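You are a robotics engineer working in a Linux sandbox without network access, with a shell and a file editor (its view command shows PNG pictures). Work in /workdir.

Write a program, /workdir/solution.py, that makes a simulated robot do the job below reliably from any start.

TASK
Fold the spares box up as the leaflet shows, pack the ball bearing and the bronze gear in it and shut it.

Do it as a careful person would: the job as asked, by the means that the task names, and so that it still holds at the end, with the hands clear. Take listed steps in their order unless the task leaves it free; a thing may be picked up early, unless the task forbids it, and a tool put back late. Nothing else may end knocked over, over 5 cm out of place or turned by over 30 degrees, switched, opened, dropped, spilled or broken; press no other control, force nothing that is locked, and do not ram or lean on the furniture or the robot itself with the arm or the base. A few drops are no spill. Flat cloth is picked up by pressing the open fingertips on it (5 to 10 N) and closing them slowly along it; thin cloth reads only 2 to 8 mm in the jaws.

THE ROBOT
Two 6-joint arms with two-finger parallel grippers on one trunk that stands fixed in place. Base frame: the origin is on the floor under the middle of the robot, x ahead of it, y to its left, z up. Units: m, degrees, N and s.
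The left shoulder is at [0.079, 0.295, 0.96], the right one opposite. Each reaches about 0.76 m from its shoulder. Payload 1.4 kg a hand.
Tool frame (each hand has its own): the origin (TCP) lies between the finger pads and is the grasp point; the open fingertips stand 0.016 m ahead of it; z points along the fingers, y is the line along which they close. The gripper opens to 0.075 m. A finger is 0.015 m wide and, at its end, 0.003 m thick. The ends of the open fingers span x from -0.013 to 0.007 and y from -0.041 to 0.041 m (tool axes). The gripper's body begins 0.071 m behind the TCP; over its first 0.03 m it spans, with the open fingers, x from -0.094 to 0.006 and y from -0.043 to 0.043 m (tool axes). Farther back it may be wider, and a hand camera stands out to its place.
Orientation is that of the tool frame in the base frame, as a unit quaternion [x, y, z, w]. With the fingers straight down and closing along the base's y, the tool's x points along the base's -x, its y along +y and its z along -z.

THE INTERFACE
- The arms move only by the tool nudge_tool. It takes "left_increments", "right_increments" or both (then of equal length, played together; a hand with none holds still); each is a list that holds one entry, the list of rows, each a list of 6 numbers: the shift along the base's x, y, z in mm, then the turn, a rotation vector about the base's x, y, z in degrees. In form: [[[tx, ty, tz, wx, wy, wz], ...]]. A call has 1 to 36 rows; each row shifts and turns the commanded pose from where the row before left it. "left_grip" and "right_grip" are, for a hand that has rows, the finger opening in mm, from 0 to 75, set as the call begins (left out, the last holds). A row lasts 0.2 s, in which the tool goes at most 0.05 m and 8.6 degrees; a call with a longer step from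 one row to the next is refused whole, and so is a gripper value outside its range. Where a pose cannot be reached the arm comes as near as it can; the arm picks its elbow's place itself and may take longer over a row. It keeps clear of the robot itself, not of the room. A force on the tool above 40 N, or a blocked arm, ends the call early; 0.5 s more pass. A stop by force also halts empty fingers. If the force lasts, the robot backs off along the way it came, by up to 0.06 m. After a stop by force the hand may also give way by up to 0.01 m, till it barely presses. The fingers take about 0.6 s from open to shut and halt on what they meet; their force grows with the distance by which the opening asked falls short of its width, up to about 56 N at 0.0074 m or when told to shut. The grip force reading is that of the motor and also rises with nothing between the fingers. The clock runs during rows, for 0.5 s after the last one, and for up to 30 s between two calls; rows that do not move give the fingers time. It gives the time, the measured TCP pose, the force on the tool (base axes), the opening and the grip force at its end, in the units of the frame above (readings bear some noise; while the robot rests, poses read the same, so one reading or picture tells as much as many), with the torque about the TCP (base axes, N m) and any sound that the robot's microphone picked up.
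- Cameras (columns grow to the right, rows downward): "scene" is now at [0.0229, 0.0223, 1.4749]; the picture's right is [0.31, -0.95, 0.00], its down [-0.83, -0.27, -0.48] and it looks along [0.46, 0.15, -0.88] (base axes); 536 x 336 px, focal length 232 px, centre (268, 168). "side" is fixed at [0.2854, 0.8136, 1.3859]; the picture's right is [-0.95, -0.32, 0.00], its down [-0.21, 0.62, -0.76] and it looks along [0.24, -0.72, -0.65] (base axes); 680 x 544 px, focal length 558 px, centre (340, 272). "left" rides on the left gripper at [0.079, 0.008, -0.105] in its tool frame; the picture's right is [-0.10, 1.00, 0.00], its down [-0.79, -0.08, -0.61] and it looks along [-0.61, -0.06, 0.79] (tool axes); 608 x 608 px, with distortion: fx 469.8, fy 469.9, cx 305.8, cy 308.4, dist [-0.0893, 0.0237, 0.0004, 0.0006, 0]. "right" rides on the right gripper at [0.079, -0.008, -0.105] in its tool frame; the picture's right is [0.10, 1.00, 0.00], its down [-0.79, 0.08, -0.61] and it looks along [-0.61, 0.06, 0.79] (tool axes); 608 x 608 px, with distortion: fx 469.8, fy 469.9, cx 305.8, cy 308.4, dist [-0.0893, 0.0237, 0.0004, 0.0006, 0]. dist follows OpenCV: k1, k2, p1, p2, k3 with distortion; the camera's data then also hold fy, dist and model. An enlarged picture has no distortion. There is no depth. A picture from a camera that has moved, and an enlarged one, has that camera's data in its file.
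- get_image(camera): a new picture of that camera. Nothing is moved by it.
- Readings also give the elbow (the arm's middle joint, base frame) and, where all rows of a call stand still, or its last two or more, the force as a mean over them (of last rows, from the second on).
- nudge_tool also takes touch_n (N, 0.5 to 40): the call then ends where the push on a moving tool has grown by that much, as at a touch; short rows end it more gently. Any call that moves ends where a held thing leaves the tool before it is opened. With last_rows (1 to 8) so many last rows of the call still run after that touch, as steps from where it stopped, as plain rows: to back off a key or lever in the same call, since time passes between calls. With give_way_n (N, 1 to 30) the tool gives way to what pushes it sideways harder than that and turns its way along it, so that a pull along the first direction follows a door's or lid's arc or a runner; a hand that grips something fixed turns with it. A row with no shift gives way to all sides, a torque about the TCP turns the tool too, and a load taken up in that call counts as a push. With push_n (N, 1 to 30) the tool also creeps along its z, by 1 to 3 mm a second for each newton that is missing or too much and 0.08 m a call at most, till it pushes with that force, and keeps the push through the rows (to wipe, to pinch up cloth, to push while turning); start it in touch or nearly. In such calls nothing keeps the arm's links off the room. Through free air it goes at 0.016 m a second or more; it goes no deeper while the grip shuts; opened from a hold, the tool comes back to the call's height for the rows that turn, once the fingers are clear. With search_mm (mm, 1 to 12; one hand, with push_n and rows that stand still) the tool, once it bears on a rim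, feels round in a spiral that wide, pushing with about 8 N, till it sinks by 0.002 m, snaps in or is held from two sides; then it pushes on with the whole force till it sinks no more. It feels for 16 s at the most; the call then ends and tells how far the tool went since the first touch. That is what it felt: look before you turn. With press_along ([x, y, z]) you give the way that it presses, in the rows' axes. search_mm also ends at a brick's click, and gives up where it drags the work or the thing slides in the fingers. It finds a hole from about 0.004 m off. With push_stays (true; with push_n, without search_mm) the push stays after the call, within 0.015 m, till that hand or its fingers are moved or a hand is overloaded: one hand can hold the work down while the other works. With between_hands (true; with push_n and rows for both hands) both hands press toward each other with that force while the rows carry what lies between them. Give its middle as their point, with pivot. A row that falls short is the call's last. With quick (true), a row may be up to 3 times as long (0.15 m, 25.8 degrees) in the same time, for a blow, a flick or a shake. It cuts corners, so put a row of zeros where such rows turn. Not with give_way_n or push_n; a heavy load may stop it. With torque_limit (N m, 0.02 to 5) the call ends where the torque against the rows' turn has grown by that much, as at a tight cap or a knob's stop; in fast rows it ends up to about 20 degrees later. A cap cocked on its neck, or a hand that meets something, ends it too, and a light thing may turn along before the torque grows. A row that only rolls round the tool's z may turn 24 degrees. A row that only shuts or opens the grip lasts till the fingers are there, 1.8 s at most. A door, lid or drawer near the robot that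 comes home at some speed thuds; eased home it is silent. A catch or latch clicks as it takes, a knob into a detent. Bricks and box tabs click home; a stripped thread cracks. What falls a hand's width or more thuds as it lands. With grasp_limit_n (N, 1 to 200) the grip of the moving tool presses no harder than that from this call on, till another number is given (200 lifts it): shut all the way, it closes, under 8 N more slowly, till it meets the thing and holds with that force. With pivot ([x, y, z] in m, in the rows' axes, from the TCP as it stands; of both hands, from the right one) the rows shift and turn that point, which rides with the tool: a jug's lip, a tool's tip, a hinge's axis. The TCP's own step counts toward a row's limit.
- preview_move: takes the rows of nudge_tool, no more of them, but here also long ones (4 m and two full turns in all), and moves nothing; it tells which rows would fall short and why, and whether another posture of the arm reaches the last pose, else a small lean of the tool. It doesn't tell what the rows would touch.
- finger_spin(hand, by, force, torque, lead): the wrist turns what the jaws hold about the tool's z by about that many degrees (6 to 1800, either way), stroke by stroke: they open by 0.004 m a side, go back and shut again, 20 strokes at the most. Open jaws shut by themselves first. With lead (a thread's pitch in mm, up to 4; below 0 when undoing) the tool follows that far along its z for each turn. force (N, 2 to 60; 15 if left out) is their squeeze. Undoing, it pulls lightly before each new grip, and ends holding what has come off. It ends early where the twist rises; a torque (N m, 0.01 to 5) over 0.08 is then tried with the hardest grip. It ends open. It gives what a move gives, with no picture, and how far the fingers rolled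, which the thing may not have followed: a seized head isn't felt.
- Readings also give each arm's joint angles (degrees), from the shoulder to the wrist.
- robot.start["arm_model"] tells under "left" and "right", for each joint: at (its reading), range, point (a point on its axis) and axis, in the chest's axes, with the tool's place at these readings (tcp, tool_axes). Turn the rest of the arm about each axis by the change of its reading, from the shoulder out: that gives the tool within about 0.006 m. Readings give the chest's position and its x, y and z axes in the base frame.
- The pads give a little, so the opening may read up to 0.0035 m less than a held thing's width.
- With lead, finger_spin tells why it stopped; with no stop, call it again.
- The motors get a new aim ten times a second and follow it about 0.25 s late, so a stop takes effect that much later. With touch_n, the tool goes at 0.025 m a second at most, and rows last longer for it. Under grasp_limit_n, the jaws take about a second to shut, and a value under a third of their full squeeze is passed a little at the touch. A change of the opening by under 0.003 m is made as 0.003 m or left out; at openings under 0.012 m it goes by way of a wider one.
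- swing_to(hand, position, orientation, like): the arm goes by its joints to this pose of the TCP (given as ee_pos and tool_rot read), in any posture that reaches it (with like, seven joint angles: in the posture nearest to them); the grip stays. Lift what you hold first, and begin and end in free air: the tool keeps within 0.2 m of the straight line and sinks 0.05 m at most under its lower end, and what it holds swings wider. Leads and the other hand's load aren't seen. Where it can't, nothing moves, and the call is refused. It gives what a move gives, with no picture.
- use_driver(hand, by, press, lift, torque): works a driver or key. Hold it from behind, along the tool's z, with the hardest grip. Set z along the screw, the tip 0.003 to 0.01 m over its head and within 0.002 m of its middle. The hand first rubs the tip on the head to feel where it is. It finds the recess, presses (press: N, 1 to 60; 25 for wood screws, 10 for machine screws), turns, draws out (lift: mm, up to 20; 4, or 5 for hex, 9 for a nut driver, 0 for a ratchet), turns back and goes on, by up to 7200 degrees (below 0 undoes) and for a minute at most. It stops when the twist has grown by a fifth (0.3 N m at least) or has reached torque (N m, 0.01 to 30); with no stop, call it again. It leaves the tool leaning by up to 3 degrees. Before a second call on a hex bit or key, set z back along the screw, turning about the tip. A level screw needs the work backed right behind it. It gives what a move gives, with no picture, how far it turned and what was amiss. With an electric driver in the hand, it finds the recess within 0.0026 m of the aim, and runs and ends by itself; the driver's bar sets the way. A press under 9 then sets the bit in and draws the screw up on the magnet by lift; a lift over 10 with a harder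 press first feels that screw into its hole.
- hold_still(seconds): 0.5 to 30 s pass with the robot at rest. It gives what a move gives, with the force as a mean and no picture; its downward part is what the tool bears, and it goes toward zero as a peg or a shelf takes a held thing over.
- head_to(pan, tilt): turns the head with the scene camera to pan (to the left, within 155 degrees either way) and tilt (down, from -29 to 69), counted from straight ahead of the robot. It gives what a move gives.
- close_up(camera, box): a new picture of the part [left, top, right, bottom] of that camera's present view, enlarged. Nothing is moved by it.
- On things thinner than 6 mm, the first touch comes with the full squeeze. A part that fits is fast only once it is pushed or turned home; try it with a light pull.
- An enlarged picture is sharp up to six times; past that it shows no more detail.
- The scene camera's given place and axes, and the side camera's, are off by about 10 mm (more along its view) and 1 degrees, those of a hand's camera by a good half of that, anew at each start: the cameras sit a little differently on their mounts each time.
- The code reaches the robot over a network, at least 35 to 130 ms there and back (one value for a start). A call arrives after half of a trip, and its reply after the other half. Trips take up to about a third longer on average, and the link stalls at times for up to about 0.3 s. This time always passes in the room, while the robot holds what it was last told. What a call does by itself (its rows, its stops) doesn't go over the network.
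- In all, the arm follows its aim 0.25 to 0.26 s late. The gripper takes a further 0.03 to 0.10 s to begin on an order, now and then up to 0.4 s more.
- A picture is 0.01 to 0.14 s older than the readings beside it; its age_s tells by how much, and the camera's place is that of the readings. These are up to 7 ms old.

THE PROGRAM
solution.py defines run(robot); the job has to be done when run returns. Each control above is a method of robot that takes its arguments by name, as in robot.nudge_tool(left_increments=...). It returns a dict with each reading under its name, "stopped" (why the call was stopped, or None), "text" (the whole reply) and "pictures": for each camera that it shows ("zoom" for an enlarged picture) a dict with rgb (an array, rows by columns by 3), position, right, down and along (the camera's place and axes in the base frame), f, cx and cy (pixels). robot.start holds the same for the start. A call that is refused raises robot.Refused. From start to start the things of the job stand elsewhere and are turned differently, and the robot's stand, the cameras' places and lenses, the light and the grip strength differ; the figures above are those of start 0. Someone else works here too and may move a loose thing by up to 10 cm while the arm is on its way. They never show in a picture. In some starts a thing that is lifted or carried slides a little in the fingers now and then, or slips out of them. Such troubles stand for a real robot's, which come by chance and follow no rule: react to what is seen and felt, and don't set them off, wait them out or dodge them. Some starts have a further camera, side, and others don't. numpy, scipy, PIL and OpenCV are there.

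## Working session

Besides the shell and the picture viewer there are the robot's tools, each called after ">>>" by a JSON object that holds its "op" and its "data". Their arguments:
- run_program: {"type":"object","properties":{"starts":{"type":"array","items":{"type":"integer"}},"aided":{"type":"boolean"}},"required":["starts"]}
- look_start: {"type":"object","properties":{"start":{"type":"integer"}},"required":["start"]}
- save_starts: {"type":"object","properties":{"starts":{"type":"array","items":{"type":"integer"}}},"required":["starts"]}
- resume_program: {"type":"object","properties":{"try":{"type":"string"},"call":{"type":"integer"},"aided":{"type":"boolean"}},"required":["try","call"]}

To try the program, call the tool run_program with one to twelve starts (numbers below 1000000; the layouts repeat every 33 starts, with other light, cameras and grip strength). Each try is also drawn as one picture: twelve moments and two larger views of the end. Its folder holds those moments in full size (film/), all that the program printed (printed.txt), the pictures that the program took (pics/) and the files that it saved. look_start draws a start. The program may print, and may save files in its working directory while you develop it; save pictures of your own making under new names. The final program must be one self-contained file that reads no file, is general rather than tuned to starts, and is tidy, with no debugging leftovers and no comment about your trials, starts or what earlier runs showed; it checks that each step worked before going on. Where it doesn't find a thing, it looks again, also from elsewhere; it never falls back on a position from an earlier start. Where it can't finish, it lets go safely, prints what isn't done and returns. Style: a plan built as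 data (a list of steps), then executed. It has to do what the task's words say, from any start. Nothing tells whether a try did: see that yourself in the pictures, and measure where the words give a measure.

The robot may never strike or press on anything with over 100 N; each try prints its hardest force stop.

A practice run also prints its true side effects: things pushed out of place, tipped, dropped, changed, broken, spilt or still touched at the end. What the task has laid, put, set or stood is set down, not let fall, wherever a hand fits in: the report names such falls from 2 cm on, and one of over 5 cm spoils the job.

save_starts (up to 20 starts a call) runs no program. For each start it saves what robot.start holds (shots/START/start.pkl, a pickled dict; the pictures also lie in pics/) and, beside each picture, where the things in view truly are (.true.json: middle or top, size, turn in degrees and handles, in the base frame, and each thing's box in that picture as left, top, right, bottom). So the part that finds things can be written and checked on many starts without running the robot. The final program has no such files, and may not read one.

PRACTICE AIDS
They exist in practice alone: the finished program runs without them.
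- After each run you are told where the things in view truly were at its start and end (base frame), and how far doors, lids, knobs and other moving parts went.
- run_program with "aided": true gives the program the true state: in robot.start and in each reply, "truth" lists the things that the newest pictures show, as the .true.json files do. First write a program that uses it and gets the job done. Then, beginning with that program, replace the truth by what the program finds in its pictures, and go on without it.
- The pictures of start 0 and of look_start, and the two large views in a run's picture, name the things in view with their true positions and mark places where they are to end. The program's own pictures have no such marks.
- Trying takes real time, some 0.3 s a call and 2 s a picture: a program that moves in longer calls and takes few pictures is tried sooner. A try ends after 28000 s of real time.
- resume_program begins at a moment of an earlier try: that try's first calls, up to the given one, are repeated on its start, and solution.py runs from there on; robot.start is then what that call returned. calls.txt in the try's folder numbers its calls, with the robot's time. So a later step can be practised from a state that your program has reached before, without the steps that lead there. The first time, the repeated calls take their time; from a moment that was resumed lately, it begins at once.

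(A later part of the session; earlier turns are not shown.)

```bash
cd /workdir; for s in 22 21; do echo "=== $s"; sed -n '/> roll/,/fold the right lid/p' runs/096_start$s/log.txt | sed -E 's/ r\[[^]]*\]//; s/RS [0-9-]* LS [0-9-]* //; s/R[BF]E [^ ]* //g; s/L[BF]E [^ ]* //g' | cut -c1-135 | head -75; done; sed -n 1,30p dev/e_box.py
```

```text
=== 22
 584 1331 w1498   > roll  0.86 R hd  15 lean 20 az -59 | hd-108 lean 24 az 120
     f0592 s R p[   5.  -179.     9.6] e[ 0.  -0.6  1.1] F[-1.  3. -4.] g0.0 s42 FW 0 TOP 5 IW -1
     f0595 s R p[   4.9 -178.3    2.9] e[-0.1  0.  -0.6] F[-1.  2. -1.] g0.0 s42 FW 0 TOP 5 IW -1
     f0598 f R p[   5.5 -164.4   32. ] e[-1.  -2.3  1.5] F[0. 4. 3.] g0.0 s42 FW 9 TOP 15 IW 6
     f0600 f R p[   6.1 -155.    47.2] e[ 0.5 -3.7  2.3] F[-0.  3.  0.] g0.0 s42 FW 14 TOP 21 IW 11
     f0602 f R p[   5.4 -132.6   61.4] e[0.8 0.5 2. ] F[-0.  2.  1.] g0.0 s41 FW 14 TOP 50 IW 14
     f0604 f R p[   5.2 -115.2   65.5] e[2.  3.2 0.2] F[-1.  1.  2.] g19.8 s0 FW 25 TOP 71 IW 12
     f0606 f R p[  7.6 -95.7  62.4] e[ 1.2 11.3 -2.7] F[-0.  1. -1.] g41.8 s0 FW 6 TOP 34 IW -1
     f0608 f R p[  6.3 -82.6  60.1] e[-0.3  3.4 -2.7] F[-0.  2. -1.] g41.8 s0 FW 6 TOP 34 IW -1
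     f0610 f R p[  6.  -88.   46.6] e[-4.  -2.3 -6.4] F[ 0.  0. -0.] g47.9 s0 FW 6 TOP 34 IW -1
     f0612 f R p[  8.3 -83.   38.3] e[-1.7 -2.3 -5.7] F[-1.  2. -3.] g47.9 s0 FW 6 TOP 34 IW -1
     f0614 f R p[ 11.3 -64.8  36.8] e[ 1.3  1.3 -4.1] F[-1.  1. -3.] g41.8 s0 FW 6 TOP 34 IW -1
     f0616 f R p[  9.7 -65.5  27.5] e[-0.3 -3.6 -8.2] F[-1. -0. -0.] g35.8 s0 FW 6 TOP 34 IW -1
     f0618 f R p[  9.5 -67.8  22.4] e[-0.5 -5.7 -7.6] F[-1. -1.  1.] g31.9 s0 FW 6 TOP 34 IW -1
     f0620 f R p[ 11.  -66.   15.4] e[ 1.  -1.9 -7.5] F[-1. -1. -1.] g27.7 s0 FW 6 TOP 34 IW -1
     f0622 f R p[ 10.4 -68.7  11. ] e[ 0.4 -3.7 -5.6] F[-0. -0. -3.] g27.7 s0 FW 6 TOP 34 IW -1
     f0624 f R p[  8.2 -68.    7. ] e[-1.8 -3.  -4.4] F[-0. -0. -0.] g27.7 s0 FW 6 TOP 34 IW -1
     f0626 f R p[ 10.3 -68.4   6.7] e[ 0.3  0.1 -4.6] F[ 1. -1.  0.] g18.7 s0 FW 6 TOP 34 IW -1
     f0628 f R p[  9.  -76.1   7.7] e[-1.  -2.  -3.5] F[ 1. -1.  2.] g7.6 s0 FW 6 TOP 34 IW -1
     f0630 f R p[  8.9 -76.4   8. ] e[-1.1 -2.3 -3.2] F[ 1. -1.  3.] g7.6 s0 FW 6 TOP 34 IW -1
     f0639 s R p[  9.6 -73.9  54.3] e[-0.4 -0.  -0.8] F[ 2. -1.  6.] g0.0 s42 FW 5 TOP 34 IW -1
 645 1418 w1609    box (370 45 13) d(6.2 10.7 1.6) RS 90/89? LS 90/92 FW 3/5 TOP 33/34 ag 0.64 2.5s
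 645 1418 w1610   > roll  0.86 R hd  15 lean 20 az -59 | hd-108 lean 24 az 120
     f0653 s R p[   5.  -172.3   23.3] e[-0.3 -0.8 -0.3] F[-1.  3. -5.] g0.0 s42 FW 5 TOP 34 IW -1
     f0655 s R p[   5.4 -171.7   18.6] e[ 0.2 -0.3  0.1] F[-1.  1. -4.] g0.0 s43 FW 5 TOP 34 IW -1
     f0658 f R p[   3.9 -126.4   54.7] e[-1.7  7.2  0.7] F[0. 1. 3.] g0.0 s43 FW 23 TOP 53 IW 4
     f0660 f R p[   5.6 -118.3   61.8] e[ 0.2 -3.3 -1.6] F[0. 1. 2.] g0.0 s42 FW 26 TOP 59 IW 5
     f0662 f R p[   7.7 -107.5   66.7] e[ 1.2 -2.   1.7] F[-1.  2. -2.] g19.8 s0 FW 37 TOP 70 IW 8
     f0664 f R p[  7.8 -99.5  62.1] e[ 1.2 -3.6  0.6] F[-1.  5. -5.] g41.8 s0 FW 45 TOP 81 IW 9
     f0666 f R p[  7.1 -75.9  55.2] e[ 0.6  1.3 -0.5] F[-0.  4. -2.] g41.9 s1 FW 45 TOP 85 IW 5
     f0668 f R p[  6.7 -90.3  47. ] e[-3.3 -4.6 -6. ] F[ 0.  3. -1.] g48.2 s1 FW 29 TOP 65 IW 3
     f0670 f R p[  7.4 -90.9  42.4] e[ -2.6 -10.1  -1.6] F[-1.  7. -8.] g48.4 s2 FW 25 TOP 75 IW 3
     f0672 f R p[  7.6 -79.2  41.4] e[ -2.4 -13.1   0.5] F[-1.  8. -8.] g42.8 s2 FW 34 TOP 114 IW 4
     f0674 f R p[  7.2 -79.8  37. ] e[ -2.8 -17.9   1.2] F[ -1.   7. -10.] g36.4 s3 FW 34 TOP 118 IW 3
     f0676 f R p[  5.  -84.   27.7] e[ -5.  -21.9  -2.2] F[ -0.   6. -10.] g32.6 s2 FW 17 TOP 126 IW 4
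     f0678 f R p[  4.7 -84.   27.5] e[ -5.3 -19.9   4.6] F[ -0.   5. -12.] g27.5 s0 FW 16 TOP 128 IW 4
     f0680 f R p[  4.7 -84.   27.4] e[ -5.3 -20.    4.4] F[ -0.   6. -12.] g27.5 s0 FW 16 TOP 128 IW 4
     f0682 f R p[  4.5 -84.2  27. ] e[ -5.5 -19.2  10.3] F[ -0.   5. -16.] g27.4 s0 FW 16 TOP 128 IW 4
     f0684 f R p[  4.7 -83.9  27. ] e[ -5.3 -18.8  10.3] F[ -0.   5. -17.] g27.5 s0 FW 16 TOP 128 IW 4
     f0686 f R p[  4.7 -83.7  26.9] e[ -5.3 -18.7  10.2] F[ -0.   5. -18.] g27.5 s0 FW 16 TOP 128 IW 4
     f0688 f R p[  4.5 -83.5  26.7] e[ -5.5 -18.5  15.3] F[ -0.   5. -17.] g27.4 s0 FW 16 TOP 128 IW 4
     f0690 f R p[  4.7 -83.5  26.6] e[ -5.3 -18.5  15.2] F[ -0.   5. -18.] g27.4 s0 FW 16 TOP 127 IW 4
     f0692 f R p[  4.7 -83.5  26.5] e[ -5.3 -18.5  15. ] F[ -0.   5. -17.] g27.4 s0 FW 16 TOP 127 IW 4
     f0695 f R p[  4.6 -82.8  26.4] e[ -5.4 -17.8  14.9] F[  0.   6. -20.] g27.5 s0 FW 16 TOP 127 IW 4
     f0698 f R p[  4.9 -82.1  25.9] e[ -5.1 -17.1  14.5] F[ -0.   8. -25.] g27.5 s1 FW 16 TOP 127 IW 4
     f0700 f R p[  3.5 -82.8  28. ] e[ -6.5 -14.3  16.6] F[ 1.  2. -6.] g19.3 s4 FW 12 TOP 133 IW 4
     f0702 f R p[  3.9 -89.   28.5] e[ -6.1 -14.9  17.3] F[  1.   4. -10.] g10.4 s28 FW -0 TOP 133 IW 0
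     f0704 f R p[  3.9 -89.   28.6] e[ -6.1 -14.9  17.4] F[  1.   4. -10.] g10.4 s28 FW -0 TOP 132 IW 0
   ## STOPPED stopped in row 14 (right hand): the held thing left the tool; the commanded pose is now the measured one
     f0716 s R p[ 11.5 -86.7  54.1] e[ 1.5 -0.3 -1. ] F[ 0. -3.  1.] g0.0 s42 FW 15 TOP 78 IW 1
 724 1524 w1755    box (370 46 13) d(5.9 11.0 1.5) RS 88/87? LS 90/91 FW 9/9 TOP 42/78! IW 42/1! ag 0.64 2.7s
 724 1524 w1757    place 0.98 (400 -35 -25) 1s
 724 1524 w1757   > slide  1.28 L hd-102 lean  0 az 168 
 735 1552 w1781    box (400 -33 -26) d(8.3 12.3 1.2) RS 88/87 LS 89/90 FW 9/9 TOP 43/78! IW 39/1! ag 0.58 1.1s
 735 1552 w1781   > roll  0.82 R hd -24 lean 13 az -89 | hd  -0 lean 12 az  90
     f0743 s R p[  10.2 -100.1   31.3] e[ 0.2 -0.1  0.4] F[-1.  5. -8.] g74.5 s0 FW 9 TOP 78 IW 1
     f0745 s R p[ 10.8 -99.7  26. ] e[0.8 0.3 0.1] F[-1.  5. -8.] g74.5 s0 FW 9 TOP 78 IW 1
     f0748 f R p[ 11.8 -84.7  25. ] e[ 1.8 -0.7 -0.9] F[-1.  3. -4.] g74.7 s0 FW 13 TOP 78 IW 1
     f0750 f R p[ 11.2 -72.   47.2] e[ 1.2 -1.1 -2.2] F[-0.  2.  1.] g74.9 s1 FW 45 TOP 78 IW 1
     f0752 f R p[ 10.2 -44.9  58.9] e[0.2 0.6 0.2] F[-1.  5. -2.] g75.1 s1 FW 89 TOP 76 IW 1
     f0754 f R p[  9.7 -50.8  56. ] e[-0.3  3.4  2.3] F[1. 2. 4.] g55.3 s1 FW 91 TOP 76 IW 1
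     f0756 f R p[ 10.8 -57.9  52.1] e[0.8 4.1 2.8] F[1. 2. 3.] g37.4 s1 FW 91 TOP 76 IW 1
     f0758 f R p[ 10.6 -58.5  43.8] e[0.6 3.5 1. ] F[-1.  2. -5.] g34.4 s0 FW 90 TOP 88 IW 2
     f0760 f R p[ 10.8 -59.6  37. ] e[0.8 2.3 1.2] F[-1.  1. -9.] g34.4 s0 FW 90 TOP 96 IW 8
     f0762 f R p[ 10.6 -59.6  35.3] e[0.6 2.5 5.3] F[ -1.   0. -13.] g32.2 s4 FW 90 TOP 95 IW 17
     f0764 f R p[ 10.3 -61.4  29.6] e[ 0.3  0.7 -0.3] F[ -1.  -0. -13.] g31.7 s1 FW 90 TOP 98 IW 32
     f0766 f R p[  9.6 -65.3  11.5] e[ -0.4  -1.3 -11.5] F[-0. -2. -6.] g28.3 s1 FW 90 TOP 99 IW 56
     f0768 f R p[  9.7 -65.3  11.2] e[-0.3 -0.3 -5.4] F[-0. -3. -4.] g25.6 s1 FW 90 TOP 98 IW 58
     f0770 f R p[  9.8 -65.4  11.6] e[-0.2 -0.3  0.1] F[-0. -3. -4.] g25.4 s1 FW 90 TOP 98 IW 58
     f0772 f R p[ 10.6 -65.8  12.7] e[0.6 2.7 1.4] F[ 1. -0. -0.] g20.2 s15 FW 88 TOP 88 IW 75
     f0774 f R p[ 10.7 -71.4  13.6] e[0.7 2.7 2.4] F[ 1. -0. -2.] g9.2 s26 FW 90 TOP 73 IW 107
     f0776 f R p[ 10.8 -71.5  13.4] e[0.8 2.6 2.3] F[ 1. -0. -2.] g9.2 s26 FW 90 TOP 73 IW 107
   ## heard: click, click
     f0781 s R p[ 10.3 -68.4  55. ] e[ 0.3  0.5 -0.1] F[-0.  1. -2.] g0.0 s41 FW 89 TOP 83 IW 96
 787 1625 w1880    box (402 -31 -25) d(8.2 12.1 1.0) ag 0.61 1.7s
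=== 21
 518 1170 w1311   > roll  0.98 R hd -25 lean 19 az-115 | hd -54 lean 36 az  90
     f0525 s R p[   1.1 -178.8    7.5] e[ 0.7  0.8 -0.4] F[ 1.  0. -1.] g0.0 s44 FW 0 TOP 6 IW 4
     f0533 s R p[   2.4 -179.     4. ] e[2.  0.5 1.1] F[-0.  2. -6.] g0.0 s44 FW 0 TOP 6 IW 4
     f0536 f R p[   2.3 -164.    31. ] e[ 3.  -2.1  1. ] F[-0.  2.  2.] g0.0 s44 FW 7 TOP 17 IW 13
     f0538 f R p[   1.9 -151.    47.3] e[3.1 0.  2.7] F[-1.  3. -0.] g0.0 s44 FW 11 TOP 27 IW 20
     f0540 f R p[  -0.1 -130.9   57.7] e[ 1.7  2.  -1.2] F[-1.  2. -2.] g0.0 s44 FW 16 TOP 46 IW 21
     f0542 f R p[  -0.8 -115.1   66.2] e[1.7 3.1 1.3] F[-1.  2. -3.] g19.8 s0 FW 33 TOP 57 IW 21
     f0544 f R p[  -1.5 -105.6   65. ] e[-1.1  1.   0.5] F[-1.  4. -3.] g41.6 s0 FW 46 TOP 64 IW 20
     f0546 f R p[ -1.8 -84.1  62. ] e[-1.9  1.7 -0.2] F[-1.  4. -3.] g41.6 s0 FW 64 TOP 66 IW 18
     f0548 f R p[ -1.8 -82.1  53.9] e[-1.8  3.7  0.9] F[-0.  1. -4.] g47.6 s0 FW 65 TOP 74 IW 18
     f0550 f R p[ -1.4 -78.8  43.8] e[-1.4  2.  -0.2] F[-0.  3. -8.] g47.8 s1 FW 64 TOP 88 IW 18
     f0552 f R p[ -1.4 -66.8  39.1] e[-1.4 -0.7 -1.7] F[-0.  2. -8.] g41.9 s0 FW 77 TOP 90 IW 18
     f0554 f R p[ -1.7 -66.5  39.6] e[-1.7 -4.6  3.8] F[ -0.   2. -12.] g37.7 s11 FW 80 TOP 87 IW 21
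     f0556 f R p[ -1.8 -64.8  39. ] e[-1.8 -2.6  9.1] F[  0.   1. -17.] g34.5 s12 FW 85 TOP 51 IW 64
     f0558 f R p[ -1.7 -64.1  38.4] e[-1.7 -2.   8.5] F[  0.   3. -20.] g34.5 s11 FW 86 TOP 51 IW 64
     f0560 f R p[ -1.6 -63.4  37.9] e[-1.6 -1.3  8. ] F[  0.   3. -23.] g34.5 s12 FW 86 TOP 51 IW 64
     f0562 f R p[ -1.7 -62.4  37. ] e[-1.7  1.6 14. ] F[  0.   3. -24.] g31.5 s17 FW 90 TOP 33 IW 84
     f0564 f R p[ -1.7 -61.9  36.7] e[-1.7  2.1 13.7] F[  0.   3. -25.] g31.3 s16 FW 91 TOP 32 IW 84
     f0566 f R p[ -1.7 -61.8  36.5] e[-1.7  2.2 13.5] F[  0.   3. -25.] g31.3 s16 FW 91 TOP 32 IW 84
     f0568 f R p[ -1.9 -62.2  35.9] e[-1.9  2.9 19.2] F[  0.   3. -27.] g30.6 s24 FW 91 TOP 31 IW 87
     f0570 f R p[ -1.9 -62.2  35.9] e[-1.9  2.9 19.2] F[  0.   2. -27.] g30.4 s23 FW 91 TOP 31 IW 87
     f0572 f R p[ -1.8 -62.3  35.7] e[-1.8  2.7 19.1] F[  0.   2. -26.] g30.1 s21 FW 91 TOP 31 IW 88
     f0574 f R p[ -2.  -62.1  35.5] e[-2.   2.9 24. ] F[  0.   2. -27.] g29.9 s20 FW 91 TOP 31 IW 88
     f0576 f R p[ -2.  -62.2  35.4] e[-2.   2.8 24. ] F[  0.   3. -27.] g29.9 s20 FW 91 TOP 32 IW 88
     f0578 f R p[ -1.9 -62.3  35.2] e[-1.9  2.7 23.8] F[  0.   3. -27.] g29.9 s20 FW 91 TOP 32 IW 88
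     f0581 f R p[ -2.3 -62.5  33.8] e[-2.3  2.5 22.3] F[  0.   3. -31.] g29.7 s19 FW 91 TOP 33 IW 88
     f0584 f R p[ -3.2 -63.9  29.5] e[-3.2  1.1 18. ] F[  0.   4. -36.] g29.4 s17 FW 91 TOP 34 IW 88
     f0586 f R p[ -1.3 -68.   33.4] e[-1.3  0.5 22. ] F[ 1.  2. -9.] g19.8 s7 FW 91 TOP 45 IW 98
     f0588 f R p[ -0.9 -73.2  27.1] e[-0.9  0.9 15.9] F[  1.   2. -10.] g9.4 s26 FW 90 TOP 70 IW 108
     f0590 f R p[ -0.7 -73.3  27.1] e[-0.7  0.8 15.9] F[  1.   2. -10.] g9.2 s26 FW 90 TOP 70 IW 108
     f0596 s R p[  1.1 -70.4  54.9] e[1.1 0.4 0.4] F[-0. -0. -2.] g0.0 s40 FW 54 TOP 50 IW 62
 602 1273 w1486    box (406 -35 335) d(-12.9 -15.0 0.0) RS 88/86 LS 88/90 FW 54/53 TOP 70/49! IW 43/61! ag 0.59 2.2s
 602 1273 w1486   > roll  1.02 R hd -24 lean 13 az -88 | hd  44 lean 12 az  90
     f0610 s R p[  9.9 -84.7  57.6] e[-0.1 -0.3  1.3] F[-1.  4. -6.] g75.0 s0 FW 53 TOP 49 IW 61
     f0612 s R p[  9.6 -84.7  51.9] e[-0.4 -0.3  0.6] F[-1.  3. -6.] g75.0 s0 FW 53 TOP 49 IW 61
     f0615 f R p[ 12.7 -67.2  52.8] e[2.7 1.2 1.5] F[-1.  2. -4.] g75.0 s1 FW 59 TOP 49 IW 61
     f0617 f R p[ 11.8 -55.4  57.5] e[1.8 2.2 0.6] F[-1.  3. -3.] g75.0 s1 FW 78 TOP 49 IW 61
     f0619 f R p[ 12.2 -46.1  58.5] e[ 2.2 -0.6 -0.3] F[-2.  5. -3.] g75.0 s0 FW 91 TOP 49 IW 61
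     f0621 f R p[ 10.9 -54.1  53.8] e[0.9 0.  0.1] F[0. 3. 3.] g55.2 s1 FW 91 TOP 49 IW 61
     f0623 f R p[ 10.6 -61.7  50.2] e[0.6 0.3 1. ] F[0. 3. 2.] g37.5 s1 FW 91 TOP 49 IW 61
     f0625 f R p[  9.4 -62.8  39.5] e[-0.6 -0.8 -3.3] F[-1.  3. -5.] g33.6 s1 FW 90 TOP 49 IW 61
     f0627 f R p[  7.7 -63.2  24. ] e[ -2.3  -1.3 -11.7] F[-1.  0. -4.] g34.0 s0 FW 87 TOP 59 IW 78
     f0629 f R p[  8.3 -64.9  22.5] e[-1.7 -2.8 -7.4] F[-1. -0. -4.] g32.0 s0 FW 87 TOP 61 IW 80
     f0631 f R p[  9.  -66.3  21. ] e[-1.  -2.3 -2. ] F[-0. -1. -4.] g28.3 s0 FW 88 TOP 64 IW 84
     f0633 f R p[  9.3 -67.8  17.7] e[-0.7 -2.8  1. ] F[-1. -1. -6.] g24.4 s1 FW 88 TOP 67 IW 89
     f0635 f R p[  9.  -67.7  13.3] e[-1.  -2.7  1.9] F[-0. -0. -4.] g24.4 s1 FW 88 TOP 68 IW 90
     f0637 f R p[ 10.1 -70.   10.3] e[ 0.1 -1.5 -1. ] F[ 1.  0. -0.] g19.3 s1 FW 88 TOP 72 IW 94
     f0639 f R p[ 10.1 -73.9  10.7] e[ 0.1  0.2 -0.5] F[ 1.  0. -2.] g8.7 s33 FW 90 TOP 69 IW 111
     f0641 f R p[ 10.2 -74.   10.7] e[ 0.2  0.1 -0.5] F[ 1.  0. -2.] g8.7 s33 FW 90 TOP 69 IW 111
     f0647 s R p[ 10.7 -70.9  55.3] e[0.7 0.6 0.3] F[-1. -0. -2.] g0.0 s44 FW 53 TOP 49 IW 63
 653 1347 w1589    box (407 -35 335) d(-13.1 -15.7 -0.1) RS 88/86 LS 88/90 FW 56/53 TOP 53/49 IW 67/63 ag 0.62 2.1s
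 653 1347 w1589   > roll  0.92 R hd -24 lean 13 az -88 | hd  15 lean 12 az  90
     f0659 s R p[  9.9 -84.   57.6] e[-0.1 -0.6  0.5] F[-1.  4. -7.] g74.7 s0 FW 53 TOP 49 IW 63
     f0661 s R p[ 10.3 -83.6  52.9] e[ 0.3 -0.3  0.8] F[-1.  4. -7.] g74.7 s0 FW 53 TOP 49 IW 63
     f0664 f R p[ 12.7 -66.2  54. ] e[2.7 1.1 1.9] F[-1.  2. -4.] g74.7 s0 FW 60 TOP 49 IW 63
     f0666 f R p[ 12.1 -54.8  58.2] e[2.1 2.1 1.1] F[-1.  4. -4.] g74.7 s1 FW 78 TOP 49 IW 63
     f0668 f R p[ 12.1 -45.7  59.1] e[ 2.1 -0.2  0.4] F[-1.  5. -4.] g75.0 s2 FW 91 TOP 49 IW 63
     f0670 f R p[ 11.8 -53.   54.4] e[1.8 1.2 0.7] F[0. 3. 2.] g55.2 s1 FW 91 TOP 49 IW 63
     f0672 f R p[ 12.3 -60.   50.9] e[2.3 2.  1.7] F[-0.  3.  2.] g37.5 s1 FW 91 TOP 49 IW 63
     f0674 f R p[  9.1 -62.7  38. ] e[-0.9 -0.6 -4.8] F[-1.  3. -5.] g33.8 s1 FW 86 TOP 50 IW 66
     f0676 f R p[  7.  -62.2  25. ] e[ -3.   -0.3 -10.8] F[-1. -0. -4.] g34.3 s1 FW 86 TOP 57 IW 78
     f0678 f R p[  6.9 -64.5  23.3] e[-3.1 -2.4 -6.7] F[-0. -1. -4.] g30.4 s1 FW 87 TOP 60 IW 82
     f0680 f R p[  8.  -65.9  20.9] e[-2.  -1.9 -2.1] F[-0. -1. -4.] g27.6 s0 FW 87 TOP 64 IW 86
     f0682 f R p[  9.2 -68.1  15.1] e[-0.8 -3.1 -1.6] F[-0. -1. -4.] g27.6 s1 FW 88 TOP 67 IW 89
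     f0684 f R p[ 10.2 -65.9  13.1] e[ 0.2 -0.9  1.6] F[-0. -1. -4.] g27.6 s0 FW 88 TOP 67 IW 89
     f0686 f R p[ 11.3 -68.6  10.2] e[ 1.3 -0.1 -1.2] F[ 0.  0. -2.] g17.3 s1 FW 89 TOP 71 IW 98
     f0688 f R p[ 11.3 -72.5  10.3] e[ 1.3  1.7 -0.8] F[ 1. -0. -0.] g9.2 s15 FW 90 TOP 69 IW 111
     f0690 f R p[ 11.  -72.9  10.4] e[ 1.   1.2 -0.8] F[ 1. -0.  1.] g9.2 s15 FW 90 TOP 69 IW 111
     f0696 s R p[  9.5 -70.3  54.7] e[-0.5  0.1 -0.4] F[-2. -0. -6.] g0.0 s41 FW 90 TOP 77 IW 102
   ## heard: click, click
 702 1418 w1685    box (409 -34 336) d(-13.2 -14.3 -0.1) TOP 92/87 IW 86/92 ag 0.64 2.2s
 702 1418 w1685 == fold the right lid wing
# ---------------------------------------------------------------- the box

def mirrored(half):
    return half + [(-x, y) for x, y in half[::-1]]


# Panels of the flat blank: parent, a point on the crease, the direction away from the crease, and the outline.
PANELS = {
    "base": (None, (0, 0), (1, 0), mirrored([(76.4, -76.5), (76.4, 76.6)])),
    "front wall": ("base", (0, -76.5), (0, -1), mirrored([(78, -76.5), (78, -121.6)])),
    "wall top": ("front wall", (0, -121.6), (0, -1), mirrored([(73.5, -121.6), (73.5, -128.3)])),
    "inner wall": ("wall top", (0, -128.3), (0, -1), mirrored(
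        [(73.2, -128.3), (70.6, -170.2), (60, -170.2), (57, -173.2), (27, -173.2), (24, -170.2)])),
    "back wall": ("base", (0, 76.6), (0, 1), mirrored([(76, 76.6), (76, 121.6)])),
    "lid": ("back wall", (0, 121.6), (0, 1), mirrored([(72, 121.6), (72, 264.5)])),
    "lid flap": ("lid", (0, 264.5), (0, 1), mirrored([(66, 264.5), (55.1, 299)])),
}
for hand, way in (("right", 1), ("left", -1)):
    for name, parent, crease, out, shape in (
            ("side", "base", (76.4, 0), (1, 0), [(76.4, -73.2), (121.3, -73.2), (121.3, 73.2), (76.4, 73.2)]),
            ("front ear", hand + " side", (99.6, -73.2), (0, -1),
             [(79.9, -73.2), (79.9, -130.8), (109.5, -130.8), (119.3, -111), (119.3, -73.2)]),
            ("back ear", hand + " side", (99.6, 73.2), (0, 1),
             [(79.9, 73.2), (79.9, 124.9), (109.3, 124.9), (119.3, 104.9), (119.3, 73.2)]),
            ("lid wing", "lid", (72, 192), (1, 0),
             [(72, 127.6), (81.1, 130.1), (90.1, 137.8), (99.2, 150.4), (108.4, 168), (108.4, 242.7), (72, 256.2)])):
        PANELS[hand + " " + name] = (parent, (way * crease[0], crease[1]), (way * out[0], out[1]),
                                     [(way * x, y) for x, y in shape])
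```

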